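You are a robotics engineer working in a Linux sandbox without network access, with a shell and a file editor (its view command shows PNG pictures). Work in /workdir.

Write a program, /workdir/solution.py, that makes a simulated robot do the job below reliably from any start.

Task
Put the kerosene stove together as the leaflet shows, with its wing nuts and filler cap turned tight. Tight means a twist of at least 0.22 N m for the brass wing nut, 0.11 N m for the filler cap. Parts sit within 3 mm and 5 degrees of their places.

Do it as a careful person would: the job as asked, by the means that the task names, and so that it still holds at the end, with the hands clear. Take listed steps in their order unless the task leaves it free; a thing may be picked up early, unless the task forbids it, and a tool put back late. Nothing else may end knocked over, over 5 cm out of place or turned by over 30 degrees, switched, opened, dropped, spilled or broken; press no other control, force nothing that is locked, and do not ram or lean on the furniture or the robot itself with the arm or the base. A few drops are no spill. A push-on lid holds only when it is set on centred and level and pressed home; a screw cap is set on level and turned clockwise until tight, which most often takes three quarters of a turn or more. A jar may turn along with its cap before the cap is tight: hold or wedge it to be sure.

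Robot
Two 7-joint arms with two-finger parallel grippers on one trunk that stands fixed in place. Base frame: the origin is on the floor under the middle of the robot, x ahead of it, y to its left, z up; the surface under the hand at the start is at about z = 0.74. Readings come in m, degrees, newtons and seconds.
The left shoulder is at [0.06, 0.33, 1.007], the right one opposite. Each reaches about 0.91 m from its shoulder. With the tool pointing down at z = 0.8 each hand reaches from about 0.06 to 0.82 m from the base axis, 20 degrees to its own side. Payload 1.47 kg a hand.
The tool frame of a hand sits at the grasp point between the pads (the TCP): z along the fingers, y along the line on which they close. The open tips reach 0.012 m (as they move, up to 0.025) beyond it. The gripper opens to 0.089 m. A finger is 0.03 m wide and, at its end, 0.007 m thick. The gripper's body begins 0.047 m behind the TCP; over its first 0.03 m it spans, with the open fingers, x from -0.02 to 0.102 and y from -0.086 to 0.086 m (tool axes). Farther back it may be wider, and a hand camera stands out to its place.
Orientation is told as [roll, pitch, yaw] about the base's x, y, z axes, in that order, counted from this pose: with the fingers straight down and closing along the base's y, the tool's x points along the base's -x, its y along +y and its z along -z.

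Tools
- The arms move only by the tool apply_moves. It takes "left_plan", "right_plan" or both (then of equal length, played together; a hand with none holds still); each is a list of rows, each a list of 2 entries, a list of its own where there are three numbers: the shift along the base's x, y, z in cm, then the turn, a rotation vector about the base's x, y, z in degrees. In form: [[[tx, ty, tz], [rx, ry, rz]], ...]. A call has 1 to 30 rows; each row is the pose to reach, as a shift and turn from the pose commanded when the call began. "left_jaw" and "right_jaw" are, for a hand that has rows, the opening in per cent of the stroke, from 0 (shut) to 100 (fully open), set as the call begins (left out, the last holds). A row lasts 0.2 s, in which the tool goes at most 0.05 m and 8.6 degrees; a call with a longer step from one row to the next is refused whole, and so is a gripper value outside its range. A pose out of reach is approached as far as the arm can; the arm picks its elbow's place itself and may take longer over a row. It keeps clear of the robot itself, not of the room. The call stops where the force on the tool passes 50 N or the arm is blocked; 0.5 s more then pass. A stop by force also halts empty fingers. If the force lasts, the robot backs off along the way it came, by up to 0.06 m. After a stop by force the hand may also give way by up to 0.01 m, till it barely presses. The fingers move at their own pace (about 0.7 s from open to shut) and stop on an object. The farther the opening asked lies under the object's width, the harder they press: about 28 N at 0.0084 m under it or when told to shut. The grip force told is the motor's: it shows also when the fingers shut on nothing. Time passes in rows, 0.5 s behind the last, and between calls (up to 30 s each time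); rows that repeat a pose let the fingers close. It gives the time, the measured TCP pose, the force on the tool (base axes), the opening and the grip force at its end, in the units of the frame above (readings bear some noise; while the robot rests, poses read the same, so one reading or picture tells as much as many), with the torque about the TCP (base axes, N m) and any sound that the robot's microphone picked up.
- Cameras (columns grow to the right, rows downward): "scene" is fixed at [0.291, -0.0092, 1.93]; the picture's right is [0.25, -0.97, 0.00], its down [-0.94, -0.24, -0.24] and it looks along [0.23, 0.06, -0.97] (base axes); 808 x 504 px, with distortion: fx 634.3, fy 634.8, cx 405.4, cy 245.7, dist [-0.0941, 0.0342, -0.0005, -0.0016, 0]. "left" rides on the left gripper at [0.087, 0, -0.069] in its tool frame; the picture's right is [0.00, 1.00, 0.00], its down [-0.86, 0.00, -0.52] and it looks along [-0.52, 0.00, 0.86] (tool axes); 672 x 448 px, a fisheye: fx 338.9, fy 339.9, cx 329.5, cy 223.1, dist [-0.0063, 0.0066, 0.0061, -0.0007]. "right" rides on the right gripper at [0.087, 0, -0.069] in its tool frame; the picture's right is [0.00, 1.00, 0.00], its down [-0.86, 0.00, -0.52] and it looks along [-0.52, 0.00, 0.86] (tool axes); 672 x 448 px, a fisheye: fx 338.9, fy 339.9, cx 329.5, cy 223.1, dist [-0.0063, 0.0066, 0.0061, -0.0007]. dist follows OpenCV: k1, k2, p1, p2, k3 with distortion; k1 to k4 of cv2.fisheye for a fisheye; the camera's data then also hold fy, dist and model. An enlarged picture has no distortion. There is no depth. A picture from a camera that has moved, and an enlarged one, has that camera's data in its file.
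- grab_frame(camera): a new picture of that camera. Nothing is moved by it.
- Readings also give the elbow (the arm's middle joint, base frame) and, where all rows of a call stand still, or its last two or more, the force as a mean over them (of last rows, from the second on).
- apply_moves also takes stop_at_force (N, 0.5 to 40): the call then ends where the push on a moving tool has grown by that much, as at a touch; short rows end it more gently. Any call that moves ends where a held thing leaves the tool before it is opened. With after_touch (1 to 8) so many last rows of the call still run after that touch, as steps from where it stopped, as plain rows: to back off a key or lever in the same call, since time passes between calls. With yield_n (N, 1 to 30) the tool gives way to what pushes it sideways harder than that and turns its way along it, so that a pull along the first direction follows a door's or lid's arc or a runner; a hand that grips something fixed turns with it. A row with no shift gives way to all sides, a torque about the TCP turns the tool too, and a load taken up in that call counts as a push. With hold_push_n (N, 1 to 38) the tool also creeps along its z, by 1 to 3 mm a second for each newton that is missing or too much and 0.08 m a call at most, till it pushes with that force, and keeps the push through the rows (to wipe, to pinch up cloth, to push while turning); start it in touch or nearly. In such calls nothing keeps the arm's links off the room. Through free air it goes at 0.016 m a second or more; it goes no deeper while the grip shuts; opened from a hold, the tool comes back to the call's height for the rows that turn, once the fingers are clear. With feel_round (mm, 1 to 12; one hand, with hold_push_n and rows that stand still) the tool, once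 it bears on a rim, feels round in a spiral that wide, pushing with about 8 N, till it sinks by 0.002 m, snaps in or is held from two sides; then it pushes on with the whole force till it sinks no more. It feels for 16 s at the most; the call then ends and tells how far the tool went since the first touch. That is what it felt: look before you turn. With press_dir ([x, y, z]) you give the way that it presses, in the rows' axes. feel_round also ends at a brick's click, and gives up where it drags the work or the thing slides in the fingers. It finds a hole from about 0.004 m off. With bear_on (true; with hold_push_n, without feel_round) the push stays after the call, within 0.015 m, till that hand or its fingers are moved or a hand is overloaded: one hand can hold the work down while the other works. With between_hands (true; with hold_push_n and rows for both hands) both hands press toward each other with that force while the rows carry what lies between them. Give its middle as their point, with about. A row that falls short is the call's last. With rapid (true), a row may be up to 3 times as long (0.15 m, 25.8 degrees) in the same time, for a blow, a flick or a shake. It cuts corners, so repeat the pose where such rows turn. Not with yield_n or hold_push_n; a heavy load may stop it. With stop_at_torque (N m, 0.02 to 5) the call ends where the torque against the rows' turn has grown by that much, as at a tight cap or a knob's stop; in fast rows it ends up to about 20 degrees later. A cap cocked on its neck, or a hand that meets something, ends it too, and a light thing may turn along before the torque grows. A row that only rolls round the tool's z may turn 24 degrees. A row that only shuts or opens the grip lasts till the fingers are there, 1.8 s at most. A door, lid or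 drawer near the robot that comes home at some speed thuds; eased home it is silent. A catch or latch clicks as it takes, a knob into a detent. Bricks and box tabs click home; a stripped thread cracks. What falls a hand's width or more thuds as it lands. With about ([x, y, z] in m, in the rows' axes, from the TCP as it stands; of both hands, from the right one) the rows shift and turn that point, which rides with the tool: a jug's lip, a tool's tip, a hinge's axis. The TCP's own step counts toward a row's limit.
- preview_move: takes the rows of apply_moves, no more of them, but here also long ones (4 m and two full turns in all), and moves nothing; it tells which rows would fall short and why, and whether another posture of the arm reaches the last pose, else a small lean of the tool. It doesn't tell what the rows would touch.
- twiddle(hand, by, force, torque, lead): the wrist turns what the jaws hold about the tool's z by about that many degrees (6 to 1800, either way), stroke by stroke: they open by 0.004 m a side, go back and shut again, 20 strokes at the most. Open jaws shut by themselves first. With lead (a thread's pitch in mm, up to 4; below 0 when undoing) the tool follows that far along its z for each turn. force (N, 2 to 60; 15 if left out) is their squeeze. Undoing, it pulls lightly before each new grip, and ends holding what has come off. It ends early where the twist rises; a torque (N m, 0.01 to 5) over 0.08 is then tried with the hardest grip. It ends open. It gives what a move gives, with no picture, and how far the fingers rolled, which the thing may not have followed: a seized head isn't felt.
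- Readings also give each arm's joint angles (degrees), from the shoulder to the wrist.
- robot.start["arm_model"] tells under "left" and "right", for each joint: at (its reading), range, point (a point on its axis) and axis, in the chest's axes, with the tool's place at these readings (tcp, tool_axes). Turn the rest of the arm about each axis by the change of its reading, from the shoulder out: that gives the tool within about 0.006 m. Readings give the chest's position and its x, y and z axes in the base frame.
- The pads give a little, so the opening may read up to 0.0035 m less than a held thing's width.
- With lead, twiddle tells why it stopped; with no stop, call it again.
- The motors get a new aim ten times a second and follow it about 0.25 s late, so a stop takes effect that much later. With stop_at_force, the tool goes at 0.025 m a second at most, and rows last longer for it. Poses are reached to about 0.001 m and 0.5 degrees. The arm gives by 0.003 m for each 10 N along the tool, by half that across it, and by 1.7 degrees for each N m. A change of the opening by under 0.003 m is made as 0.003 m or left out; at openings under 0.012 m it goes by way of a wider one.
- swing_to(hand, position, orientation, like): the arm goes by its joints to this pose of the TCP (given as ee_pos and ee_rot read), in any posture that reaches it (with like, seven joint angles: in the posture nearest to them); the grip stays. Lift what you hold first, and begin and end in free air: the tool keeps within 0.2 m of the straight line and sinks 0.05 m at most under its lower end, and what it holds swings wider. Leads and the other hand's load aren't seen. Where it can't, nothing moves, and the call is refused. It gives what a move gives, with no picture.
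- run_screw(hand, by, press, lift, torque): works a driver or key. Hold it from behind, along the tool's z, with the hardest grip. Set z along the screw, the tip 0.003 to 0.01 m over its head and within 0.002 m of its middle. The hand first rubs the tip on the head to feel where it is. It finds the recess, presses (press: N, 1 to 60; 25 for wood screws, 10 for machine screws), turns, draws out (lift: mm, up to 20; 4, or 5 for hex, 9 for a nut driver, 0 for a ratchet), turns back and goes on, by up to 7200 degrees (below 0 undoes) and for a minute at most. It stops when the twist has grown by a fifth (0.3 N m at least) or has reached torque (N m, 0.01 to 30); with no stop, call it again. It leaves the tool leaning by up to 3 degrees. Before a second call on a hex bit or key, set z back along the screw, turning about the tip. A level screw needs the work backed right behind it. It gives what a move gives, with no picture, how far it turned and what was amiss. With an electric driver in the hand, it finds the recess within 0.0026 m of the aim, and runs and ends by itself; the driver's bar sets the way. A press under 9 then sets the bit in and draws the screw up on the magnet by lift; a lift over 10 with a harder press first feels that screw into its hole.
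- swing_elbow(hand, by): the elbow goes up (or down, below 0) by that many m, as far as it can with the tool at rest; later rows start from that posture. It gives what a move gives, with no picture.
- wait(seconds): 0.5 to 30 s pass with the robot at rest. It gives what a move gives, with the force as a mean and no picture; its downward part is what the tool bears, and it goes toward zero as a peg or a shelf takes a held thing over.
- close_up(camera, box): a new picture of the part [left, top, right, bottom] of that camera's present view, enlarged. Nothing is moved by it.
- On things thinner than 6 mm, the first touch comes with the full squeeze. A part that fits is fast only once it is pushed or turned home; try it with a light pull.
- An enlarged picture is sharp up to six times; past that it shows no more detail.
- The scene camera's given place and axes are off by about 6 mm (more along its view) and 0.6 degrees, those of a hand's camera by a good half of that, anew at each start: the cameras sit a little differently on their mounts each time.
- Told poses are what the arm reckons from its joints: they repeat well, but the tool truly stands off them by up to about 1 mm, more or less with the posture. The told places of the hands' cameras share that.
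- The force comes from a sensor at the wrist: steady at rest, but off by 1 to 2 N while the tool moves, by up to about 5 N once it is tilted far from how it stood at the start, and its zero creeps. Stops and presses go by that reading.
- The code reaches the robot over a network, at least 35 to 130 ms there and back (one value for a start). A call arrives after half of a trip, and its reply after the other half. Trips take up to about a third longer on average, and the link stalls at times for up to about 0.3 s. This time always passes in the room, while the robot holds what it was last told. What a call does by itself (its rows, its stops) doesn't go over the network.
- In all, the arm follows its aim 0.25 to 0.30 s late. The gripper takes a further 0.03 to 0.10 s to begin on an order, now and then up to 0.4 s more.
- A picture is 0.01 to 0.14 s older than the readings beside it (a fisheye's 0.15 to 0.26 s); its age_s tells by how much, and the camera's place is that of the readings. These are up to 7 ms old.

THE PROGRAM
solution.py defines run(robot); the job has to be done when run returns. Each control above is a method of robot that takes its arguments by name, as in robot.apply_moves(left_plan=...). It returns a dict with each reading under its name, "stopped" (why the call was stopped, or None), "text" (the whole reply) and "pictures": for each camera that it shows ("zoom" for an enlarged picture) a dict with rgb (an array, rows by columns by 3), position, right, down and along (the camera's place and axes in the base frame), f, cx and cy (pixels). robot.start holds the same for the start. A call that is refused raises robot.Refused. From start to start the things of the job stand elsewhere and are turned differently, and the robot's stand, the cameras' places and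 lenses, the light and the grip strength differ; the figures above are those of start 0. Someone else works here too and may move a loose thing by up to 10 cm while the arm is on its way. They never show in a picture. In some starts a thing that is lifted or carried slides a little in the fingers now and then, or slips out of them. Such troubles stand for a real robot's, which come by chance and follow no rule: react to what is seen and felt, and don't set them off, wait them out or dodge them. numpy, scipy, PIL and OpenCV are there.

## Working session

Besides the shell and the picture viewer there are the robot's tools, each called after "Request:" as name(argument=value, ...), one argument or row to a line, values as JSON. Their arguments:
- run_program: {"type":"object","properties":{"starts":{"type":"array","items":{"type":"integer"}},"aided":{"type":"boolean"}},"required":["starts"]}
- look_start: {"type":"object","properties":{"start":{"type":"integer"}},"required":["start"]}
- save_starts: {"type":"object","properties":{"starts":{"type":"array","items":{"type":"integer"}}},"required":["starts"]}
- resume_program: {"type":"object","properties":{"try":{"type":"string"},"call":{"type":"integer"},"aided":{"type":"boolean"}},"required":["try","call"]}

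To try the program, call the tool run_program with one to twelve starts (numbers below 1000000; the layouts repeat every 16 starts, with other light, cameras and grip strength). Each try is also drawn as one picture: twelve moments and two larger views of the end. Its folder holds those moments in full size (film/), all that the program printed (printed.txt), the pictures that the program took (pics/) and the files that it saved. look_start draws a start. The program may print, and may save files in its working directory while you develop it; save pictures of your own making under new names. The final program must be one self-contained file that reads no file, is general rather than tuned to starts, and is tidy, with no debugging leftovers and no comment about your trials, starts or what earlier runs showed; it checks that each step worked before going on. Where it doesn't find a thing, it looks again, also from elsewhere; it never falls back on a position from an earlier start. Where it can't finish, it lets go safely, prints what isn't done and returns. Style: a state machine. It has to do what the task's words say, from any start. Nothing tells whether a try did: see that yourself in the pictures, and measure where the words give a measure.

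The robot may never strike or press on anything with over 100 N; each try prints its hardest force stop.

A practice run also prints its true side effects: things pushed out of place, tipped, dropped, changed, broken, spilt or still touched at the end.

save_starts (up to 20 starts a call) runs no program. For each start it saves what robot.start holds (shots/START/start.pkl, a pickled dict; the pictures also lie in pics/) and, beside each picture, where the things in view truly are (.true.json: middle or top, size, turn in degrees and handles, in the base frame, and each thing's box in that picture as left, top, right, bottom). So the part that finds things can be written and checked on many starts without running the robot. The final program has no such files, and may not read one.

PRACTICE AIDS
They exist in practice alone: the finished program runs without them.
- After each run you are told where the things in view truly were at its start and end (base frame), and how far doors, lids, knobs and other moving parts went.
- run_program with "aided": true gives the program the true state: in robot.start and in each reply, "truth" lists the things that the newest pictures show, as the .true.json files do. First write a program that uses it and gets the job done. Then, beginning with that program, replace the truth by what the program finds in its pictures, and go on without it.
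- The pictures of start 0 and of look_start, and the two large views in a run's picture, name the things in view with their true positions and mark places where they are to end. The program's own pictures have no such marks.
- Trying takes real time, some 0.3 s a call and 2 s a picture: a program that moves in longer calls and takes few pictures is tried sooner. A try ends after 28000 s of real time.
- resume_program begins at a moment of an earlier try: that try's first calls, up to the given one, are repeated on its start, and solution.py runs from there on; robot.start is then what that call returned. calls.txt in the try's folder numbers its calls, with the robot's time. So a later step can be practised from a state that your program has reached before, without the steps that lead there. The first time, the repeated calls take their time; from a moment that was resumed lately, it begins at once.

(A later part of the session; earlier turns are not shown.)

```bash
cd /workdir; cat src/b_parts.py
```

```text
# ------------------------------------------------------------------------------------------------- parts

WICK_TUBES = [polar(34, angle) for angle in range(0, 360, 60)]
POSTS = [polar(96, angle) for angle in (90, 210, 330)]
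NECK = polar(93, -90)
GAUGE_TUBE = polar(94.5, 30)
RACK_HOLES = [(x, 0, 8) for x in range(-90, 71, 32)]
BARS = range(0, 360, 72)


def sleeve(outer, height):
    return Shape([Tube(outer, outer - 3, 0, height)],
                 [circle(outer, height), circle(outer - 3, height), circle(outer, 0)],
                 [Flank((outer, outer), (4, height - 4))])


def wing(yaw):
    profile = [(6.5, 9.3), (7.5, 15), (10, 17.5), (13, 18), (16, 16.5), (17, 13), (15, 8.5), (7.5, 3)]
    return [polyline(*[(x, y, z) for x, z in profile], yaw=yaw, step=1.5) for y in (-1.7, 1.7)]


SHAPES = {
    "tank": Shape(
        [Tube(114, 0, 0, 60), Tube(36, 0, 60, 91), Tube(64, 41, 91, 98.2), Tube(53.9, 48.8, 98, 106.2),
         Tube(27, 0, 91, 98.2), Tube(19, 0, 98, 110.2), Tube(10.4, 8.7, 60, 76.2, NECK),
         Tube(6.6, 4.4, 60, 84.2, GAUGE_TUBE)]
        + [Tube(7.3, 5.3, 60, 101.2, at) for at in WICK_TUBES]
        + [tube for at in POSTS for tube in (Tube(7, 0, 60, 190, at), Tube(3, 0, 190, 211, at))],
        [circle(19, 110.2), circle(22.05, 98.2), circle(27, 98.2), circle(41, 98.2), circle(48.8, 106.2),
         circle(53.9, 106.2), circle(64, 98.2)]
        + [circle(radius, 101.2, at) for at in WICK_TUBES for radius in (5.3, 7.3)]
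        + [circle(radius, 76.2, NECK) for radius in (8.7, 10.4)]
        + [circle(radius, 84.2, GAUGE_TUBE) for radius in (4.4, 6.6)]
        + [edge for at in POSTS for edge in (circle(7, 190, at), circle(2.2, 211, at))],
        [flank for at in POSTS for flank in (Flank((7, 7), (110, 186), at), Flank((3, 3), (193, 209), at))],
        period=360),
    "rack": Shape(
        [Box((-120, 120), (-25, 25), (0, 32))],
        [polyline((-120, -25, z), (120, -25, z), (120, 25, z), (-120, 25, z), (-120, -25, z)) for z in (0, 32)],
        period=180),
    "wick": Shape([Tube(3.9, 0, 2, 58.5), Tube(3, 0, 0, 60)], [circle(4, 51.3)],
                  lathe((0, 0), (3, 0), (4, 2.2), (4, 51.3)) + lathe((3.85, 51.3), (3.85, 59.15), (0, 60))),
    "dipstick": Shape(
        [Tube(3, 0, 2.7, 33.5), Tube(1.5, 0, 0, 2.7), Tube(7.4, 0, 36.5, 48.2), Tube(5, 0, 33.5, 51)], [circle(5, 51)],
        lathe((0, 0), (1.5, 0), (3, 2.7), (3, 33.5)) + lathe((0, 33.5), (5.5, 33.5), (7.5, 36.5), (7.5, 48.2), (5, 51)),
        step=4 * MM, heart=42.25 * MM),
    "cap": Shape([Tube(15.4, 11.5, 0, 16.5), Tube(14.7, 0, 14, 17)], [circle(11.5, 0), circle(15.45, 0), circle(14.75, 17)],
                 lathe((15.45, 0), (15.45, 16.3), (14.75, 17))),
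    "narrow sleeve": sleeve(26, 68),
    "wide sleeve": sleeve(46, 78),
    "chimney": sleeve(60, 84),
    "spreader": Shape([Tube(22, 0, 0, 6), Tube(28, 0, 6, 9), Tube(7.5, 0, 9, 28)],
                      [circle(28, 9), circle(28, 6)], [Flank((7.5, 7.5), (16, 25))]),
    "plate": Shape(
        [Tube(120.5, 62.2, 0, 2.5), Tube(120.5, 117.5, 0, 12)],
        [circle(120.5, 12), circle(117.5, 12), circle(120.5, 0), circle(62.2, 2.5)]
        + [circle(4, 2.5, at) for at in POSTS], period=120),
    "nut": Shape(
        [Tube(7, 3.15, 0, 9), Box((6, 17), (-1.7, 1.7), (7, 17)), Box((6, 17), (-1.7, 1.7), (7, 17), 180)],
        [circle(7.5, 0), circle(6.8, 9.3), circle(3.35, 9.3), *wing(0), *wing(180)],
        lathe((7.5, 0), (6.8, 9.3)), period=180, step=4 * MM),
    "pan ring": Shape(
        [Tube(60, 54, 0, 6), Tube(72, 54, 6, 10)]
        + [box for yaw in BARS for box in (Box((34, 101), (-3, 3), (29, 41), yaw),
                                           Box((56, 70), (-3, 3), (10, 29), yaw))],
        [circle(72, 10), circle(54, 10)]
        + [polyline((36, y, z), (99, y, z), yaw=yaw, step=5) for yaw in BARS for y in (-3, 3) for z in (29, 41)],
        period=72),
}


def fingertip(opening):
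    """How far the fingertips reach beyond the TCP; the fingers swing on links."""
    return math.sqrt(0.055 ** 2 - (0.035465 - (0.089 - opening) / 2) ** 2) - 0.030039


def hand_shape(opening):
    """The hand with its camera, in the tool frame."""
    return hand_with_gap(round(2 * opening / MM) / 2)


@functools.cache
def hand_with_gap(gap):
    half, tip = gap / 2, fingertip(gap * MM) / MM
    fingers = [box for side in (-1, 1) for box in (
        Box((-15, 15), (side * half, side * (half + 7)), (tip - 42, tip)),
        Box((-11, 11), (side * (half + 7), side * (half + 13.5)), (tip - 42, tip - 9)),
        Box((-15, 15), (side * (half - 10), side * (half + 19)), (tip - 58, tip - 38)),
        Box((-8, 8), (side * half, side * min(half + 50, 87)), (-95, tip - 52)))]
    body = [Box((-28, 32), (-51, 51), (-150, -45)), Box((-58, -28), (-20, 20), (-120, -80)),
            Box((92, 112), (-18, 18), (-102, -62)), Box((70, 92), (-18, 18), (-102, -74)),
            Box((30, 80), (-5, 5), (-135, -100)), Tube(48, 0, -290, -150)]
    shape = Shape(fingers + body, step=22 * MM)
    front = np.vstack([box.skin(9 * MM) for box in fingers[2::4] + fingers[3::4] + body[:4]])
    skin = np.vstack([shape.skin[shape.skin[:, 2] < -0.1], front[front[:, 2] > -0.1]]
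                     + [box.skin(6 * MM) for box in fingers[0::4] + fingers[1::4]])
    shape.skin = skin[np.min([solid.distance(skin) for solid in shape.solids], 0) > -MM]
    shape.solids = fingers + body[:1]
    return shape


LOOSE = 4.5 * MM


@dataclass
class Grip:
    """A way to hold a part: the tool's pose in the part's frame and the part's width there, give or take tolerance.

    The hand comes down from lift above, with the jaws at opening, goes the last bit, thrust, along its fingers,
    and feels up to sink farther for the table. It carries the part at a share of its usual pace, or draws it along
    the table, and opens by play to let go.
    """
    pose: np.ndarray
    width: float
    opening: float
    cost: float = 0.0
    lift: float = 0.095
    thrust: float = 0.0
    sink: float = 0.0
    tolerance: float = LOOSE
    pace: float = 1.0
    draws: bool = False
    play: float = 8 * MM

    @property
    def release(self):
        return max(self.width + self.play, 13 * MM)

    def turned(self, yaw):
        return replace(self, pose=frame(yaw=yaw) @ self.pose)


def pinches(point, depth, width, opening, pitches=(0, 10, -10, 20, -20, 30, -30), base=np.eye(4), cost=0.0, **manner):
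    """Grips on a point, closing along y, with the lowest corner of the fingertips depth under it (all in mm)."""
    grips = []
    for pitch, yaw in itertools.product(pitches, (0, 180)):
        cos, sin = polar(1, abs(pitch))
        inward = min(15, depth / max(2 * sin, 1e-9))
        upward = (depth - inward * sin) / cos
        pad = np.array([np.sign(pitch) * (inward - 15), 0, fingertip(width * MM) / MM - upward])
        pose = base @ tool_pose(np.array(point) * MM, 0, pitch, yaw) @ frame(-pad * MM)
        grips.append(Grip(pose, width * MM, opening * MM, cost + abs(pitch) / 7, **manner))
    return grips


def resting(kind, slant):
    """The pose of a part that touches the table, relative to its spot, when its top leans by slant toward x."""
    pose = frame(pitch=slant) @ frame(yaw=90 * (kind == "nut" and slant > 0)) @ frame(-SHAPES[kind].heart)
    return shifted(pose, z=-carry(pose, SHAPES[kind].skin)[:, 2].min())


ANY_TURN = range(0, 360, 15)


@dataclass
class Lie:
    """A way for a part to rest, and the grips for it, each also after the turns about the part's axis.

    A fallen part is righted: let go on the table at that slant, it tips on to its foot, or to its side first.
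    Where the fingers reach under the part, they have to let go at drop (in mm) over its seat.
    """
    slant: float
    grips: list = ()
    turns: range = (0,)
    righted: float = None
    drop: float = None
    on_table: bool = True


def by_ends(kind, slant, level, depth, cost=0):
    """Grips on both ends of a lying part, at a level over the table; they serve to move it, not to right it."""
    pose = resting(kind, slant)
    xs = carry(pose, SHAPES[kind].skin)[:, 0]
    middle, width = frame(((xs.min() + xs.max()) / 2, 0, 0), yaw=90), np.ptp(xs) / MM
    return pinches((0, 0, level), depth, width, min(width + 16, 89), base=inverse(pose) @ middle, cost=cost)


def lying(kind, slant, height, depth, width, **manner):
    """The lie of a small part on its side, to be pinched at a height on its axis."""
    pose = resting(kind, slant)
    point = carry(pose, np.array([[0, 0, height * MM]]))[0] / MM
    grips = pinches(point, depth, width, width + 13, (35, 45, 25, 55, 0, 15, -15, -30, -45), inverse(pose),
                    sink=2 * MM * (point[2] - depth < 1))
    return Lie(slant, grips + by_ends(kind, slant, point[2], depth, cost=8), **manner)


def toppled(kind, grips):
    """The lie of a sleeve on its side, to be righted by the grips at its rim."""
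    return Lie(90, grips + by_ends(kind, 90, 2 * SHAPES[kind].radius / MM - 6, 10), (0, 180), righted=10)


STEEP = (-40, -30, -50, 40, 30, 50)
LIES = {
    "tank": [Lie(0)],
    "rack": [Lie(0)],
    "wick": [Lie(0, pinches((0, 0, 56), 10, 8, 22, (0, 10, -10, 20, -20)), ANY_TURN[:12], on_table=False),
             lying("wick", 90, 52, 3.4, 8, drop=26)],
    "dipstick": [lying("dipstick", 83.5, 42.25, 6.7, 15)],
    "cap": [Lie(0, pinches((0, 0, 11), 7, 30.4, 44, (0,)) + pinches((0, 0, 11), 9, 30.4, 44, (20, -20, 40, -40), cost=3),
                ANY_TURN[:12]),
            lying("cap", 90, 8.5, 9, 30.4, righted=20),
            lying("cap", 180, 8.5, 7, 30.4, righted=100, turns=ANY_TURN)],
    "narrow sleeve": [Lie(0, pinches((0, 0, 58), 12, 52, 70), ANY_TURN[:12]),
                      toppled("narrow sleeve", pinches((0, 0, 52), 18, 52, 70, STEEP))],
    "spreader": [Lie(0, pinches((0, 0, 22), 9, 15, 34), ANY_TURN[:12]), lying("spreader", 137, 7.5, 10, 56, righted=50)],
    "wide sleeve": [Lie(0, pinches((0, 43.2, 73), 5, 5.7, 22), ANY_TURN),
                    toppled("wide sleeve", pinches((0, 43.8, 74), 7, 4.5, 20, STEEP, thrust=0.03))],
    "chimney": [Lie(0, pinches((0, 57.5, 79), 5, 5, 22), ANY_TURN),
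                toppled("chimney", pinches((0, 58, 80), 8, 4.5, 20, STEEP, thrust=0.03))],
    "plate": [Lie(0, pinches((0, 0, 1), 1, 57.65, 65, (0,), frame((0, -90 * MM, 0.7 * MM), roll=-1.2), sink=5 * MM,
                             tolerance=0.25 * MM, pace=0.5), range(0, 360, 20)),
              Lie(7.7, pinches((0, 0, 1), 1, 58.6, 80, (0,), frame((0, -93.5 * MM, -4.5 * MM), roll=-17), pace=0.7,
                               play=14 * MM), range(0, 360, 20), drop=9.5, on_table=False)],
    "nut": [Lie(0, pinches((0, 0, 5), 3, 14.5, 26) + pinches((0, 0, 13), 8, 34, 44, base=frame(yaw=90), cost=1.5)),
            lying("nut", 94, 13, 5.8, 34, righted=20), lying("nut", 120, 13, 3.4, 34, righted=33)],
    "pan ring": [Lie(0, pinches((53, 0, 36), 9, 6, 22, (0,)) + pinches((53, 0, 36), 11, 6, 22, (10, -10, 20, -20), cost=3),
                     BARS)],
}
LIES["dipstick"][0].grips += pinches((-11, 0, 7.5), 6.3, 15, 27, (0,), inverse(resting("dipstick", 83.5)), cost=2)
RACK_GRIPS = [grip for x in (0, -32, 32) for grip in pinches((x, 0, 24), 12, 50, 64, cost=abs(x) / 32, draws=True)]
RIM_GRIPS = [grip for aside in (0, 15, -15, 30, -30)
             for grip in pinches((0, 119, 8), 4, 5, 18, (0,), frame(yaw=aside - 90), abs(aside) / 8, draws=True)]
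HANDLES = {NECK: (70, 6, 21, (0, 15, -15)), GAUGE_TUBE: (76, 10, 13, (0, 15, -15)),
           **{spot: (130, 20, 14, (50, -45)) for spot in POSTS}}


def lie_of(thing):
    return min(LIES[thing.kind], key=lambda lie: abs(lie.slant - lean(thing.pose)))


def laid_down(thing):
    """The pose, relative to its spot, in which a thing comes to rest when it is let go on the table."""
    slants = [lie.slant for lie in LIES[thing.kind] if lie.on_table]
    return resting(thing.kind, min(slants, key=lambda slant: abs(slant - lean(thing.pose))))


def propped(pose, side, slope):
    """The plate's pose with its edge raised on one side, given as a bearing in its own frame."""
    pivot = frame(yaw=side) @ frame((-SHAPES["plate"].radius, 0, 0))
    return pose @ pivot @ frame(pitch=-slope) @ inverse(pivot)


@functools.cache
def handle_grips(spot):
    """The grips on one of the tank's upright stubs that the hand can come down to without meeting the tank."""
    height, depth, width, pitches = HANDLES[spot]
    tank, ways = Thing("tank", SHAPES["tank"], np.eye(4)), frame(np.outer(span(0, 0.13, 0.015), (0, 0, 1)))
    return [grip for base in frame(np.r_[spot, 0] * MM, yaw=np.arange(0, 180, 20))
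            for grip in pinches((0, 0, height), depth, width, width + 20, pitches, base, lift=0.13, draws=True)
            if tank.distance(carry(ways @ grip.pose, hand_shape(grip.opening).skin)).min() > MM]


@dataclass
class Thread:
    """How a part is screwed down, with lengths in mm.

    When set on, it stands slack above its home. The fingertips work at tips above its foot, and the jaws change
    between shut and wide. A winged part is driven by its wings, which lie loosely between the jaws.
    """
    pitch: float
    slack: float
    tips: float
    shut: float
    wide: float
    torque: float
    winged: bool


CAP_THREAD = Thread(2.0, 4.5, 4.0, 0, 42, 0.2, False)
NUT_THREAD = Thread(1.0, 6.5, 10.5, 8, 40, 0.34, True)


@dataclass(eq=False)
class Seat:
    """Where a part belongs on the tank, with heights in mm.

    Its foot is home at level. Counted from there, it is brought at hover, meets its guide at entry, is surely in
    the guide below inside, and is let go at drop or, without one, where it bears.
    """
    kind: str
    spot: tuple
    level: float
    hover: float
    entry: float
    inside: float
    drop: float = None
    yaws: range = ANY_TURN
    thread: Thread = None
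    guide: str = "tank"

    @property
    def rest(self):
        """How far over its home the part is when the hand lets go."""
        return (self.thread.slack if self.thread else self.drop or 0) * MM

    def pose(self, yaw=0):
        return frame(np.array([*self.spot, self.level]) * MM, yaw=yaw)


MIDDLE = (0, 0)
LEAFLET = [
    *(Seat("wick", spot, 60, 62, 41, 30, drop=9) for spot in WICK_TUBES),
    Seat("dipstick", GAUGE_TUBE, 60, 45, 24, 14, drop=3),
    Seat("cap", NECK, 62, 40, 14, 8, thread=CAP_THREAD),
    Seat("narrow sleeve", MIDDLE, 98.2, 40, 14, 3),
    Seat("spreader", MIDDLE, 160.2, 35, 6, 3),
    Seat("wide sleeve", MIDDLE, 98.2, 105, 71, 6.5, drop=5),
    Seat("chimney", MIDDLE, 98.2, 105, 78, 7, drop=6.5),
    Seat("plate", MIDDLE, 190, 42, 21, 3, yaws=range(0, 360, 120)),
    *(Seat("nut", spot, 192.5, 40, 18.5, 14, thread=NUT_THREAD) for spot in POSTS),
    Seat("pan ring", MIDDLE, 186.5, 50, 6, 3, yaws=range(-90, 270, 72), guide="plate"),
]
ON_THE_TABLE = Seat("any", MIDDLE, 0, 95, 8, 14)
```

```bash
cd /workdir; cat src/c_vision.py
```

```text
# ------------------------------------------------------------------------------------------------ vision

class View:
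    """A picture, with the pose of its camera and of the hand that carries it."""

    def __init__(self, picture, hand, mount, white):
        axes = np.array([picture["right"], picture["down"], picture["along"]]).T
        self.told = frame(picture["position"])
        self.told[:3, :3] = Rotation.from_matrix(axes).as_matrix()
        self.pose = self.told @ mount
        self.hand, self.white = hand, white
        self.focal = np.array([picture["f"], picture.get("fy", picture["f"])])
        self.centre = np.array([picture["cx"], picture["cy"]])
        self.fisheye = np.array(picture["dist"]) if picture.get("model") == "fisheye" else None
        self.rgb = picture["rgb"]
        self.size = np.array(self.rgb.shape[1::-1])
        self.tones = cv2.GaussianBlur(np.sqrt(self.rgb.astype(np.float32) / 255), (0, 0), 0.8)

    @property
    def eye(self):
        return self.pose[:3, 3]

    def open_field(self):
        """1 where the picture shows the room, 0 where the hand or the lens's rim is in the way."""
        field = (cv2.blur(self.rgb.max(2), (5, 5)) > 3) * self.beside([self.hand])
        return cv2.erode(field, np.ones((9, 9), np.uint8), borderValue=0)

    def beside(self, things):
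        """0 where the picture shows one of the things, 1 elsewhere."""
        field = np.ones(self.rgb.shape[:2], np.float32)
        for thing in things:
            for solid in thing.shape.solids:
                pixels = self.project(carry(thing.pose, solid.skin(0.02)))
                cv2.fillConvexPoly(field, cv2.convexHull(np.clip(pixels, -3000, 3000).astype(np.int32)), 0)
        return field

    def pixels(self, seen):
        """Where points given in the camera's frame lie in the picture."""
        if self.fisheye is None:
            return seen[..., :2] / np.maximum(seen[..., 2:], 1e-6) * self.focal + self.centre
        aside = np.maximum(length(seen[..., :2]), 1e-12)
        angle = np.arctan2(aside, seen[..., 2])
        angle = angle * np.polyval([*self.fisheye[::-1], 1], np.minimum(angle, 1.3) ** 2)
        return seen[..., :2] * (angle / aside)[..., None] * self.focal + self.centre

    def project(self, points):
        return self.pixels((points - self.eye) @ self.pose[:3, :3])

    def apart(self, one, other):
        """How far a thing in one pose lies from itself in another, across the line of sight."""
        return length(np.cross(unit(one.skin - self.eye), other.skin - one.skin)).max()

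    def inside(self, pixels, border=2):
        return ((pixels > border) & (pixels < self.size - 1 - border)).all(-1)

    @staticmethod
    def sample(image, pixels):
        return cv2.remap(image, pixels.astype(np.float32), None, cv2.INTER_LINEAR)

    def visible_edges(self, thing, others):
        """The thing's edge points and tangents, in its own frame, that nothing hides from this camera."""
        eye = carry(inverse(thing.pose), self.eye[None])[0]
        edges = np.vstack([thing.shape.edges] + [flank.outline(eye) for flank in thing.shape.flanks])
        points = carry(thing.pose, edges[:, :3])
        return edges[self.inside(self.project(points)) & ~hidden(points, self.eye, (thing, self.hand, *others))]

    def contrast(self, poses, edges, grain):
        """For each of the poses, how much more the picture changes across the edges than along them."""
        pixels = self.project(carry(poses, edges[:, :3]))
        along = unit(self.project(carry(poses, edges[:, :3] + 0.1 * MM * edges[:, 3:])) - pixels)
        reach = max(1.2, 0.6 * grain * self.focal[0] / length(poses[0, :3, 3] - self.eye))
        across, lengthwise = (length(self.sample(self.tones, pixels + way) - self.sample(self.tones, pixels - way))
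                              for way in (reach * along[..., ::-1] * (1, -1), reach * along))
        return (self.sample(self.open_field, pixels) * (np.minimum(across, 0.25) - np.minimum(lengthwise, 0.25))).mean(1)

    def trace(self, placed, edges, reach):
        """Looks across each edge point, up to reach to either side, for the picture's own edge."""
        seen = carry(placed, edges[:, :3])
        pixels = self.pixels(seen)
        along = unit(self.pixels(carry(placed, edges[:, :3] + 0.1 * MM * edges[:, 3:])) - pixels)
        normals = along[:, ::-1] * (1, -1)
        scale = self.focal[0] / np.median(length(seen))
        wide = max(2.0, reach * scale)
        steps = np.arange(-math.ceil(wide) - 1.5, math.ceil(wide) + 1.6, 0.5)
        lines = pixels[:, None] + steps[:, None] * normals[:, None]
        profile = sum(self.sample(self.tones, lines + aside * along[:, None]) for aside in (-1.5, 0, 1.5)) / 3
        contrast, steps = length(profile[:, 4:] - profile[:, :-4]), steps[2:-2]
        before, here, after = contrast[:, :-2], contrast[:, 1:-1], contrast[:, 2:]
        peaks = np.where((here > before) & (here >= after), np.sqrt(here), 0)
        best = np.arange(len(edges)), np.argmax(peaks * np.exp(-(steps[1:-1] / wide) ** 2), 1)
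        bend = np.minimum(before[best] - 2 * here[best] + after[best], -1e-6)
        offsets = steps[1:-1][best[1]] + 0.25 * (before[best] - after[best]) / bend
        found = (peaks[best] ** 2 > 0.025) & self.inside(pixels, wide + 3)
        return pixels + offsets[:, None] * normals, normals, found, scale


@dataclass
class Match:
    """How well a fitted model lies on the picture: the share and number of its edge points that do, of those shown."""
    share: float
    count: int
    shown: int


def solve(thing, views, others, place, spread, reaches, guides=None):
    """Fits parameters so that the thing's edges fall on those of the views.

    place(x) gives the thing's pose in each camera's frame, spread how far each parameter may be from zero,
    reaches how far from the model an edge is looked for in each round. The first round looks at the guides, if given.
    """
    spread = np.array(spread, float)
    x = np.zeros(len(spread))
    match = Match(0.0, 0, 0)
    for reach in reaches:
        traced, total = [], 0
        for index, (view, placed) in enumerate(zip(views, guides or place(x * spread))):
            edges = view.visible_edges(thing.at(view.pose @ placed), others)
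            if len(edges):
                pixels, normals, found, scale = view.trace(placed, edges, reach)
                noise = max(0.5, 0.15 * MM * scale)
                traced.append((index, edges[found, :3], pixels[found], normals[found] / noise))
                total += len(edges)

        def misfit(trial):
            poses = place(trial * spread)
            return np.concatenate([np.zeros(0)] + [dot(views[index].pixels(carry(poses[index], points)) - pixels, normals)
                                                   for index, points, pixels, normals in traced])

        errors, guides = misfit(x), None
        slopes = np.stack([(misfit(x + 0.01 * axis) - errors) / 0.01 for axis in np.eye(len(x))], 1)
        change = np.zeros(len(x))
        for tolerance in np.geomspace(np.percentile(np.r_[np.abs(errors), 0], 75) + 4 * reach / MM, 1.0, 7):
            weights = 0.25 / (1 + ((errors + slopes @ change) / tolerance) ** 2) ** 1.5
            change = -np.linalg.solve(slopes.T * weights @ slopes + np.eye(len(x)), slopes.T * weights @ errors + x)
        x += change
        count = int((np.abs(misfit(x)) < 2).sum())
        match = Match(count / max(total, 1), count, total)
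    return x * spread, match


SEEN, PLAIN, CLEAR = 0.4, 0.55, 0.7
ON_TABLE = (10 * MM, 10 * MM, 0.1 * MM, 0.05, 0.05, 10)
FINE = np.array([2, 1.2, 0.7, 0.5]) * MM
COARSE = np.r_[4 * MM, 3 * MM, FINE]


def fit(thing, views, others=(), spread=ON_TABLE, about=None, reaches=FINE):
    """The thing's pose as the views show it, free by spread along and about the axes of the frame about.

    The model's size is a little free too, so that a small error in it isn't taken for a change of distance.
    """
    about = frame(thing.position) if about is None else about
    rest = inverse(about) @ thing.pose
    cameras = [inverse(view.pose) @ about for view in views]
    middle = frame(thing.shape.middle)

    def place(x):
        pose = twist(x[:6]) @ rest @ middle @ np.diag([1 + x[6]] * 3 + [1]) @ inverse(middle)
        return [camera @ pose for camera in cameras]

    x, match = solve(thing, views, others, place, [*spread, 0.3 * MM / thing.shape.reach], reaches)
    pose = about @ twist(x[:6]) @ rest
    if not thing.shape.period and abs(pose[2, 2]) > 0.9:
        pose = pose @ frame(yaw=-bearing((inverse(thing.pose) @ pose)[:3, 0]))
    return pose, match


def best_fit(thing, poses, *arguments):
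    """The best of the fits that begin at each of the poses."""
    return max((fit(thing.at(pose), *arguments) for pose in poses), key=lambda fitted: fitted[1].share * fitted[1].count)


def best_place(thing, views, others, yaws=(0,), steps=0, grain=1.3 * MM, about=None):
    """The thing, turned about its spot and shifted by up to steps grains, where its edges lie on the most contrast."""
    about = thing.spot if about is None else about
    shifts = frame(grain * np.array(list(itertools.product(*[range(-steps, steps + 1)] * 2, [0]))))
    best = -np.inf, thing
    for pose in about @ frame(yaw=np.array(yaws)) @ inverse(about) @ thing.pose:
        poses, scores = shifts @ pose, np.zeros(len(shifts))
        for view in views:
            edges = view.visible_edges(thing.at(pose), others)
            if len(edges):
                scores += view.contrast(poses, edges[::1 + len(edges) * len(poses) * len(yaws) // 500000], grain)
        if scores.max() > max(best[0], 0):
            best = scores.max(), thing.at(poses[np.argmax(scores)])
    return best[1]


def fit_mount(thing, views, others, mount):
    """The way a hand's camera sits on its mount, from views of one thing from several sides."""
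    about = frame(thing.position)
    rest = inverse(about) @ thing.pose

    def place(x):
        pose, seat = about @ twist(x[:6]) @ rest, mount @ twist(x[6:12])
        return [inverse(view.told @ seat @ twist(play)) @ pose for view, play in zip(views, x[12:].reshape(-1, 6))]

    spread = [10 * MM, 10 * MM, 0.3 * MM, 0.03, 0.03, 5] + [3 * MM, 3 * MM, 6 * MM] + [0.5] * 3
    spread += ([0.2 * MM] * 3 + [0.03] * 3) * len(views)
    guides = [inverse(view.pose) @ fit(best_place(thing, [view], others, steps=15), [view], others,
                                       (5 * MM, 5 * MM, 8 * MM, 1, 1, 1.5), reaches=COARSE)[0] for view in views]
    x, match = solve(thing, views, others, place, spread, np.r_[MM, FINE], guides)
    return about @ twist(x[:6]) @ rest, mount @ twist(x[6:12]), match


def ramp(values, low, high):
    return np.clip((values - low) / (high - low), 0, 1)


def dark_specks(light):
    return cv2.blur(cv2.morphologyEx(light, cv2.MORPH_BLACKHAT, np.ones((3, 3), np.uint8)), (5, 5))


COLOURS = {
    "green": lambda red, blue, light: ramp(-red, 0.1, 0.3),
    "red": lambda red, blue, light: ramp(red, 0.4, 0.65),
    "brass": lambda red, blue, light: ramp(-blue, 0.12, 0.45) * ramp(-red, -0.5, -0.35),
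    "wood": lambda red, blue, light: ramp(red, 0.04, 0.11) * ramp(-blue, 0.0, 0.08) * ramp(-red, -0.45, -0.35),
    "black": lambda red, blue, light: ramp(-light, 0.4, 0.9) * ramp(-np.abs(red), -0.3, -0.15),
    "pierced": lambda red, blue, light: ramp(dark_specks(light), 0.02, 0.08) * ramp(-np.abs(red), -0.15, -0.08),
}


@dataclass
class Looks:
    """How a part shows from above at a slant: edges and a coloured band round its heart, at one level (all in mm).

    They are round, or oblong if longer tells by how much each end lies farther out than the sides. The same colour
    just beyond the band counts against the part, by the factor apart.
    """
    level: float
    edges: tuple = ()
    colour: str = None
    band: tuple = (0, 0)
    longer: float = 0
    apart: float = 1
    slant: float = 0


LOOKS = {
    "tank": [Looks(98, (27, 41, 64))],
    "plate": [Looks(7, (62, 120), "green", (66, 116))],
    "pan ring": [Looks(10, (54, 72), "black", (56, 70))],
    "chimney": [Looks(84, (57, 60)), Looks(75, (60,), "black", (0, 54), longer=-18, slant=90)],
    "wide sleeve": [Looks(78, (43, 46)), Looks(60, (46,), "pierced", (0, 38), longer=-7, slant=90)],
    "narrow sleeve": [Looks(68, (23, 26)), Looks(33, (26,), "pierced", (0, 20), longer=8, slant=90)],
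    "spreader": [Looks(9, (28,), "brass", (0, 26)), Looks(18, (), "brass", (0, 22), slant=137)],
    "rack": [Looks(28, (), "wood", (0, 23), longer=95)],
    "cap": [Looks(17, (15,), "red", (0, 14)), Looks(20, (), "red", (0, 11), slant=90)],
    "dipstick": [Looks(8, (), "red", (0, 7), apart=2.5, slant=83.5)],
    "nut": [Looks(9, (), "brass", (0, 8))],
    "wick": [Looks(4, (4,), "brass", (0, 3), longer=23, slant=90)],
}
CELL = 2 * MM
FAINT, SURE = 0.1, 0.28


def table_colour(views):
    """The colour that one camera gives to the bare table."""
    points = np.array(list(itertools.product(span(0.3, 0.8, 0.01), span(-0.45, 0.45, 0.01), [TABLE])))
    colours = np.vstack([view.sample(view.rgb, pixels[view.inside(pixels)][None])[0]
                         for view in views for pixels in [view.project(points)]]) + 4.0
    ratio = colours[:, 1] / colours[:, 0]
    plain = colours[(ratio > 0.72) & (ratio < 1.15)]
    return np.median(plain[plain[:, 1] > np.percentile(plain[:, 1], 35)], 0)


def coloured(rgb, white, colour):
    """How much each pixel has the colour, from 0 to 1, judged against the table's."""
    red, green, blue = np.moveaxis(np.log((rgb + np.float32(4)) / white.astype(np.float32)), -1, 0)
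    return COLOURS[colour](red - green, blue - green, green)


def from_above(views, others, window, level):
    """For each view, the window of a level plane as it shows from straight above, and the weight of each cell."""
    cells = np.stack(np.meshgrid(*(np.arange(low, high, CELL) for low, high in zip(*window)), [TABLE + level],
                                 indexing="ij"), -1)[:, :, 0].astype(np.float32)
    for view in views:
        pixels = view.project(cells)
        sharpness = view.focal[0] / length(cells - view.eye) ** 2
        weight = view.sample(view.open_field * view.beside(others), pixels) * sharpness ** 2
        if weight.any():
            shrink = max(0.3, 0.4 * CELL * view.focal[0] / (view.eye[2] - TABLE - level))
            yield view, view.sample(cv2.GaussianBlur(view.rgb, (0, 0), shrink), pixels), weight.astype(np.float32)


def votes(looks, views, others, window):
    """How much each cell of the window looks like the part's middle, and the best turn of a long part there."""
    sums, total = 0, 1e-3
    for view, rgb, weight in from_above(views, others, window, looks.level * MM):
        tones = np.sqrt(rgb / np.float32(255))
        down, right = (cv2.Sobel(tones, -1, dx, 1 - dx) / 8 for dx in (0, 1))
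        strength = dot(down, down) + dot(right, right) + 0.02 ** 2
        layers = [(dot(down, down) - dot(right, right)) / strength, 2 * dot(down, right) / strength,
                  coloured(rgb, view.white, looks.colour) if looks.colour else 0 * weight]
        sums, total = sums + np.array(layers) * weight, total + weight
    if np.isscalar(sums):
        return np.zeros((1, 1)), np.zeros((1, 1))
    layers = (sums / total).astype(np.float32)
    extent = int((max([*looks.edges, looks.band[1]]) * (1.3 if looks.longer else 1) + max(0, looks.longer) + 16) * MM / CELL)
    x, y = np.mgrid[-extent:extent + 1, -extent:extent + 1] * CELL / MM

    def spread(layer, kernel):
        return cv2.filter2D(layer, -1, kernel.astype(np.float32), borderType=cv2.BORDER_CONSTANT)

    def score(yaw):
        (cos, sin), parts = polar(1, yaw), []
        radius = (np.maximum(np.abs(x * cos + y * sin) - looks.longer, np.abs(y * cos - x * sin)) if looks.longer
                  else np.hypot(x, y))
        if looks.edges:
            rings = sum(np.exp(-((radius - edge) / 1.5) ** 2) for edge in looks.edges)
            angle = 2 * np.arctan2(*np.gradient(radius)[::-1])
            parts.append((spread(layers[0], rings * np.cos(angle)) + spread(layers[1], rings * np.sin(angle))) / rings.sum())
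        if looks.colour:
            band = (radius >= looks.band[0]) & (radius <= looks.band[1])
            rim = (radius > looks.band[1] + 5) & (radius < looks.band[1] + 14)
            parts.append(spread(layers[2], band / band.sum() - looks.apart * rim / rim.sum()))
        return np.prod(np.maximum(parts, 0), 0) ** (1 / len(parts))

    yaws = np.arange(0, 180 if looks.longer else 1, 4)
    scores = np.array([score(yaw) for yaw in yaws], np.float32)
    return scores.max(0), yaws[scores.argmax(0)]


def clearest(views, point, others, count=3):
    """The views that show the point best."""
    def sharpness(view):
        pixel = view.project(point[None])
        shown = (view.inside(pixel, 15)[0] and view.sample(view.open_field, pixel[None])[0, 0] > 0.5
                 and not hidden(point[None], view.eye, others)[0])
        return shown * view.focal[0] * (view.eye[2] - point[2]) / length(view.eye - point) ** 2
    return sorted((view for view in views if sharpness(view) > 0), key=sharpness, reverse=True)[:count]


def search(kind, looks, views, others, window, count=1):
    """The things of a kind and with these looks that seem to rest within the window, best first, each with its score.

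    The search ends early once it is sure of as many as count.
    """
    shape = SHAPES[kind]
    border = int((shape.reach + 0.015) / CELL)
    window = np.array(window) + np.array([[-1], [1]]) * border * CELL
    scores, turns = votes(looks, views, [other for other in others if other.top[2] > TABLE + looks.level * MM], window)
    scores[:border] = scores[-border:] = scores[:, :border] = scores[:, -border:] = 0
    found = []
    for _ in range(count + 6):
        cell = np.unravel_index(np.argmax(scores), scores.shape)
        vote, place = float(scores[cell]), window[0] + CELL * np.array(cell)
        if vote < FAINT or sum(score >= max(vote, SURE) for score, _ in found) >= count:
            break
        cv2.circle(scores, (int(cell[1]), int(cell[0])), int(max(0.022, 0.6 * shape.radius) / CELL), 0, -1)
        outward = bearing(place - window.mean(0)) * bool(looks.slant)
        spot = frame((*place, TABLE), yaw=outward + wrap(turns[cell] - outward, 180))
        near = [other for other in others if length(other.position - spot[:3, 3]) < 0.45]
        chosen = clearest(views, spot[:3, 3] + (0, 0, looks.level * MM), near)
        if chosen and all(other.distance(spot[None, :3, 3] + (0, 0, 2 * MM))[0] > 2 * MM for other in near):
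            pose, match = settle(Thing(kind, shape, spot @ resting(kind, looks.slant)), chosen, near)
            if not overlaps(Thing(kind, shape, pose), near):
                found.append((vote * math.sqrt(match.share), Thing(kind, shape, pose)))
    return sorted((entry for entry in found if entry[0] >= FAINT), key=lambda entry: -entry[0])


def settle(thing, views, others):
    """The pose of a thing on the table whose place is roughly known, and whose turn is not unless it is the rack."""
    shape = thing.shape
    half = 5 if thing.kind == "rack" else (shape.period or 0) / 2 if thing.standing else 90 if shape.reach > 0.04 else 180
    if thing.standing and LOOKS[thing.kind][0].edges:
        thing = best_place(thing, views, others, steps=4)
        thing = best_place(thing, views, others, span(-half, half, 1.5), about=thing.pose)
    else:
        grain = np.clip(shape.reach / 15, 1.3 * MM, 3.5 * MM)
        thing = best_place(thing, views, others, span(-half, half, math.degrees(grain / shape.reach)), 4, grain)
    return fit_on_table(thing, views, others)


def fit_on_table(thing, views, others):
    """The pose of a thing that rests on the table; how a lying one is rolled about its axis isn't kept."""
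    if thing.standing:
        return fit(thing, views, others, reaches=COARSE)
    spread = (5 * MM, 5 * MM, 0.2 * MM, 8 if thing.shape.period else 0.01, 1.5, 10)
    pose, match = fit(thing, views, others, spread, thing.spot, COARSE)
    return thing.at(pose).spot @ resting(thing.kind, lie_of(thing).slant), match


def find_near(thing, views, others):
    """The pose of a thing that rests on the table within some millimetres of where it is thought to be."""
    pose, match = fit_on_table(thing, views, others)
    settled, better = settle(thing.at(pose), views, others)
    return (settled, better) if better.share > match.share + 0.03 else (pose, match)


def find_lie(thing, views, others):
    """The pose of a thing that rests about where it is thought to be, on whichever of its sides."""
    poses = [thing.pose] + [thing.spot @ resting(thing.kind, lie.slant)
                            for lie in LIES[thing.kind] if lie.on_table and lie is not lie_of(thing)]
    return max((find_near(thing.at(pose), views, others) for pose in poses),
               key=lambda fitted: fitted[1].share ** 2 * fitted[1].count)


def find_held(thing, view, others, pads):
    """The pose of a thing between the pads: about as it was taken, unless the view shows that it has slid or drooped."""
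    def slid(xs, zs, rolls, pitches):
        x, z, roll, pitch = np.array(list(itertools.product(xs, zs, rolls, pitches))).T
        return pads @ frame(np.c_[x, 0 * x, z] * MM, roll, pitch) @ inverse(pads) @ thing.pose

    def best_of(starts):
        other, better = best_fit(thing, starts, [view], others, (2 * MM, 0.5 * MM, 3 * MM, 2, 8, 2), pads, COARSE)
        differs = better.share > match.share + 0.15 and view.apart(thing, thing.at(other)) > MM
        return (other, better) if differs else (pose, match)

    pose, match = fit(thing, [view], others, (0.7 * MM, 0.5 * MM, 0.5 * MM, 1.5, 1.5, 1), pads)
    shift, turn = step_between(thing.pose, pose)
    if match.share < CLEAR + 0.1 or length(shift) > 2.5 * MM or length(turn) > 3:
        pitches = span(-16, 16, 8)
        pose, match = best_of([*slid((0, -4, 4), [0], [0], pitches), *slid([0], [5], [0], pitches)])
    if match.share < PLAIN + 0.05 and match.shown:
        poses = slid(span(-14, 14, 2), span(-2, 10, 2), span(-12, 12, 2), span(-27, 27, 2.5))
        pose, match = best_of(poses[np.argsort(-view.contrast(poses, view.visible_edges(thing, others), 2 * MM))[:10]])
    return pose, match


def search_stove(stove, parts, view, others):
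    """The pose of a stove that was moved, found by the highest of its parts that are round about its middle."""
    landmark = max((part for part in parts if part.shape.radius > 0.04), key=lambda part: part.top[2])
    looks = LOOKS[landmark.kind][0]
    looks = replace(looks, level=looks.level + (landmark.position[2] - TABLE) / MM)
    window = np.array(around(stove.position, 0.27))
    scores = votes(looks, [view], [], window)[0]
    spot = window[0] + CELL * np.array(np.unravel_index(np.argmax(scores), scores.shape))
    poses = frame((*spot, TABLE), yaw=bearing(stove.pose[:3, 0]) + np.arange(-30, 31, 5))
    return best_fit(stove, poses, [view], others, ON_TABLE, frame((*spot, TABLE)), COARSE)


def wicks_in(rack, views, others):
    """The wicks that stand in the rack, whose holes lie toward one of its ends."""
    def stocked(yaw):
        wicks = [Thing("wick", SHAPES["wick"], rack.pose @ frame(yaw=yaw) @ frame(np.array(hole) * MM))
                 for hole in RACK_HOLES]
        spread = (MM, MM, 0.1 * MM, 0.1, 0.1, 0.1)
        fits = [fit(wick, clearest(views, wick.middle + (0, 0, 0.02), others), others, spread) for wick in wicks]
        return [(wick, match.share) for wick, (_, match) in zip(wicks, fits) if match.share >= SEEN]
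    return [wick for wick, _ in max(stocked(0), stocked(180), key=lambda stock: sum(share for _, share in stock))]
```

```bash
cd /workdir; cat src/d_arm.py
```

```text
# -------------------------------------------------------------------------------------------------- arms

STROKE = 0.089
REST_HEIGHT = 1.16
CAMERA = frame((0.087, 0, -0.069), pitch=-31.17) @ frame(yaw=90)


def straight(start, end, step=0.04, turn=8.0):
    """Poses along the straight way from one pose to another."""
    shift, rotation = step_between(start, end)
    count = max(1, math.ceil(length(shift) / step), math.ceil(length(rotation) / turn))
    poses = np.array([twist(np.r_[0, 0, 0, rotation * (index + 1) / count]) @ start for index in range(count)])
    poses[:, :3, 3] = start[:3, 3] + shift * np.arange(1, count + 1)[:, None] / count
    return poses


class Link:
    """The robot and its newest readings."""

    def __init__(self, robot):
        self.robot, self.readings = robot, dict(robot.start)

    def call(self, control, **arguments):
        try:
            reply = getattr(self.robot, control)(**arguments)
        except self.robot.Refused as refusal:
            raise Trouble(f"{control} was refused: {refusal}") from None
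        self.readings.update(reply)
        return reply


@dataclass
class Load:
    """What a hand holds, with its pose in the tool frame: now, and as it was taken."""
    thing: Thing
    pose: np.ndarray
    grip: Grip
    taken: np.ndarray = None


class Arm:
    """One arm with its gripper and camera."""

    UPPER, FOREARM, HAND = (0.293, 0.0525), (0.3425, 0.0775), (0.247, 0.076)

    def __init__(self, link, side):
        self.link, self.side = link, side
        self.outward = 1 if side == "left" else -1
        self.shoulder = np.array([0.06, 0.33 * self.outward, 1.007])
        self.aim = self.pose
        self.mount = np.eye(4)
        self.white = None
        self.lens = View(link.readings["pictures"][side], None, self.mount, None)
        self.load = None

    def reading(self, name):
        return np.array(self.link.readings[f"{self.side}_{name}"], float)

    @property
    def pose(self):
        return tool_pose(self.reading("ee_pos"), *self.reading("ee_rot"))

    @property
    def opening(self):
        return float(self.reading("width"))

    @property
    def yaw(self):
        return tool_angles(self.aim)[2]

    @property
    def holding(self):
        return self.load is not None and abs(self.opening - self.load.grip.width) < LOOSE

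    def joints(self, poses):
        """The joint angles that give the poses with the elbow straight up, and how much room they and the body leave."""
        across, along = poses[..., :3, 0], poses[..., :3, 2]
        hub = poses[..., :3, 3] - self.HAND[0] * along - self.shoulder
        upper, lower = math.hypot(*self.UPPER), math.hypot(*self.FOREARM)
        kinks = math.atan2(*self.UPPER[::-1]), math.atan2(*self.FOREARM[::-1])
        forearm = unit(hub * (1, 1, 0))
        for _ in range(10):
            offset = unit(forearm - dot(forearm, along)[..., None] * along)
            wrist = hub - self.HAND[1] * offset
            reach, heading = length(wrist), np.arctan2(wrist[..., 1], wrist[..., 0])
            elbow = np.arccos(np.clip((upper ** 2 + lower ** 2 - reach ** 2) / (2 * upper * lower), -1, 1)) - sum(kinks)
            lift = (np.arctan2(length(wrist[..., :2]), wrist[..., 2]) - kinks[0]
                    - np.arccos(np.clip((upper ** 2 + reach ** 2 - lower ** 2) / (2 * upper * reach), -1, 1)))
            slope = lift + np.pi - elbow
            forearm = np.stack([np.sin(slope) * np.cos(heading), np.sin(slope) * np.sin(heading), np.cos(slope)], -1)
        normal = np.stack([-np.sin(heading), np.cos(heading), 0 * heading], -1)
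        hinge = unit(np.cross(forearm, along))
        roll = np.arctan2(dot(np.cross(normal, hinge), forearm), dot(normal, hinge))
        bend = np.arccos(np.clip(dot(forearm, along), -1, 1))
        spin = np.arctan2(dot(np.cross(offset, across), along), dot(offset, across))
        angles = np.degrees(np.stack([heading, lift, 0 * lift, np.pi - elbow, roll, bend, spin], -1))
        room = np.min([(upper + lower - 0.006 - reach) * 400, (length(wrist[..., :2]) - 0.12) * 400,
                       174 - angles[..., 3], angles[..., 5] - 12, 110 - np.abs(angles[..., 4]),
                       152 - np.abs(angles[..., 6]), 110 - np.abs(angles[..., 0]),
                       (length((hub + self.shoulder) * (1, 0.4, 0)) - 0.1) * 400,
                       (length(hub[..., :2] + (0, 2 * self.shoulder[1])) - 0.25) * 250], 0)
        return angles * np.where(np.arange(7) % 2, 1, -self.outward), room

    def room(self, poses):
        """Roughly how many degrees the tightest joint has to spare at each pose; below zero it is out of reach."""
        return self.joints(poses)[1]

    def within_reach(self, pose, room):
        """The pose, drawn in toward the shoulder or pushed out from it until the joints have that much room."""
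        outward = unit((pose[:3, 3] - self.shoulder) * (1, 1, 0))
        poses = frame(np.array(sorted(span(-0.2, 0.12, 0.005), key=abs))[:, None] * outward) @ pose
        return poses[np.argmax((self.room(poses) >= room) & self.reaches_as_it_is(poses))]

    def swept(self, waypoints, step, turn):
        """Poses along the way through the waypoints, going round the shoulder and never past the wrist's stop."""
        offset, angles = waypoints[:, :3, 3] - self.shoulder, tool_angles(waypoints)
        spin = wrap(angles[:, 2] - bearing(offset) - 180)
        knots = np.column_stack([bearing(offset), length(offset[:, :2]), offset[:, 2], angles[:, :2], spin])
        shares = np.linspace(0, len(knots) - 1, 60 * len(knots) - 59)
        for _ in range(2):
            heading, radius, height, roll, pitch, spin = (np.interp(shares, range(len(knots)), k) for k in knots.T)
            offset = np.column_stack([radius * np.cos(np.radians(heading)), radius * np.sin(np.radians(heading)), height])
            poses = tool_pose(self.shoulder + offset, roll, pitch, spin + heading + 180)
            shifts, turns = step_between(poses[:-1], poses[1:])
            rows = np.r_[0, np.cumsum(np.maximum(length(shifts) / step, length(turns) / turn) + 1e-9)]
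            shares = np.interp(np.linspace(0, rows[-1], math.ceil(rows[-1]) + 1), rows, shares)
        return poses[1:]

    def follow(self, poses, opening=None, **options):
        """Goes through the poses, one a row; tells why the robot stopped on the way, if it did."""
        poses = np.reshape(poses, (-1, 4, 4))
        if opening is not None:
            options[f"{self.side}_jaw"] = float(np.clip(100 * opening / STROKE, 0, 100))
        while len(poses):
            shifts, turns = step_between(self.aim, poses[:30])
            for index in range(1, len(turns)):
                if length(turns[index] - turns[index - 1]) > 180:
                    turns[index] *= 1 - 360 / length(turns[index])
            count = max(1, int(np.argmax(np.r_[length(turns), 360] > 200)))
            rows = [[(100 * shift).tolist(), turn.tolist()] for shift, turn in zip(shifts[:count], turns[:count])]
            stopped = self.link.call("apply_moves", **{f"{self.side}_plan": rows}, **options)["stopped"]
            self.aim, poses = poses[count - 1], poses[count:]
            if stopped or not self.is_at(self.aim):
                self.aim = self.pose
                return stopped or "it fell short"
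        return None

    def is_at(self, pose):
        shift, turn = step_between(self.pose, pose)
        return length(shift) < 8 * MM and length(turn) < 5

    @property
    def twisted(self):
        """Whether the shoulder has wound itself up, so that its first joint may soon reach a stop."""
        return abs(self.reading("joint angles")[0] - self.joints(self.pose)[0][0]) > 70

    def reaches_as_it_is(self, poses):
        """Whether the poses need no other posture: on a twisted shoulder the elbow can't go to the side."""
        hub = poses[..., :3, 3] - self.HAND[0] * poses[..., :3, 2] - self.shoulder
        return self.twisted * np.hypot(hub[..., 1], length(hub[..., ::2]) - self.UPPER[0]) < 0.425

    def go(self, pose, opening=None, step=0.04, **options):
        return self.follow(straight(self.aim, pose, step), opening, **options)

    def touch(self, *poses, force=4.0, step=5 * MM):
        """Goes slowly from pose to pose; tells whether it met something on the way."""
        legs = [straight(*ends, step) for ends in itertools.pairwise([self.aim, *poses])]
        return bool(self.follow(np.vstack(legs), stop_at_force=force))

    def set_jaws(self, opening):
        self.follow(self.aim, opening)

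    def line_up(self, pose):
        if self.go(pose, step=0.015):
            raise Trouble(f"the {self.side} hand was stopped while lining up")

    def roll(self, pose, angle, pace, **options):
        """Takes up the pose, then turns the wrist clockwise by the angle, at most by pace in a row."""
        poses = pose @ frame(yaw=span(0, angle, pace))
        return self.follow([*straight(self.aim, pose), *poses[1:], poses[-1]], **options)

    def rise(self, height):
        """Goes straight up, by as much of the height as is within reach."""
        poses = straight(self.aim, shifted(self.aim, z=height), 0.02)
        poses = poses[:max(1, int(np.argmin(np.r_[self.room(poses), -np.inf] > min(0, self.room(self.aim) - 1))))]
        return self.follow([*poses, poses[-1]])

    def swing(self, pose):
        """Goes by the joints to a pose in free air, into the posture with the elbow up."""
        reply = self.link.call("swing_to", hand=self.side, position=pose[:3, 3].tolist(),
                               orientation=tool_angles(pose).tolist(), like=self.joints(pose)[0].tolist())
        self.aim = self.pose if reply["stopped"] else pose
        if reply["stopped"]:
            raise Trouble(f"the {self.side} arm was stopped in a swing ({reply['stopped']})")

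    @property
    def rest_pose(self):
        return self.round_shoulder(22, 0.31, REST_HEIGHT)

    def round_shoulder(self, heading, radius, height, pitch=0.0):
        """A pose with the camera on the far side; the heading counts toward the arm's own side."""
        heading *= self.outward
        return tool_pose((*(self.shoulder[:2] + polar(radius, heading)), height), 0, pitch, heading + 180)

    def hand(self, pose=None, opening=None):
        shape = hand_shape(self.opening if opening is None else opening)
        return Thing("hand", shape, self.pose if pose is None else pose)

    def look(self, points=None, margin=0.0):
        """A picture from the hand's camera: the whole view, or an enlarged one of the points and a margin round them."""
        if points is None:
            picture = self.link.call("grab_frame", camera=self.side)["pictures"][self.side]
            return View(picture, self.hand(), self.mount, self.white)
        seen = carry(inverse(self.pose @ CAMERA @ self.mount), points)
        pixels, size, border = self.lens.pixels(seen), self.lens.size, 8 + margin * self.lens.focal / length(seen).min()
        low, high = np.clip(pixels.min(0) - border, 0, size), np.clip(pixels.max(0) + border, 0, size)
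        half = np.clip((high - low).max() / 2, 45, size.min() / 2)
        middle = np.clip((low + high) / 2, half, size - half)
        box = [int(value) for value in (*(middle - half), *(middle + half))]
        picture = self.link.call("close_up", camera=self.side, box=box)["pictures"]["zoom"]
        return View(picture, self.hand(), self.mount, self.white)
```

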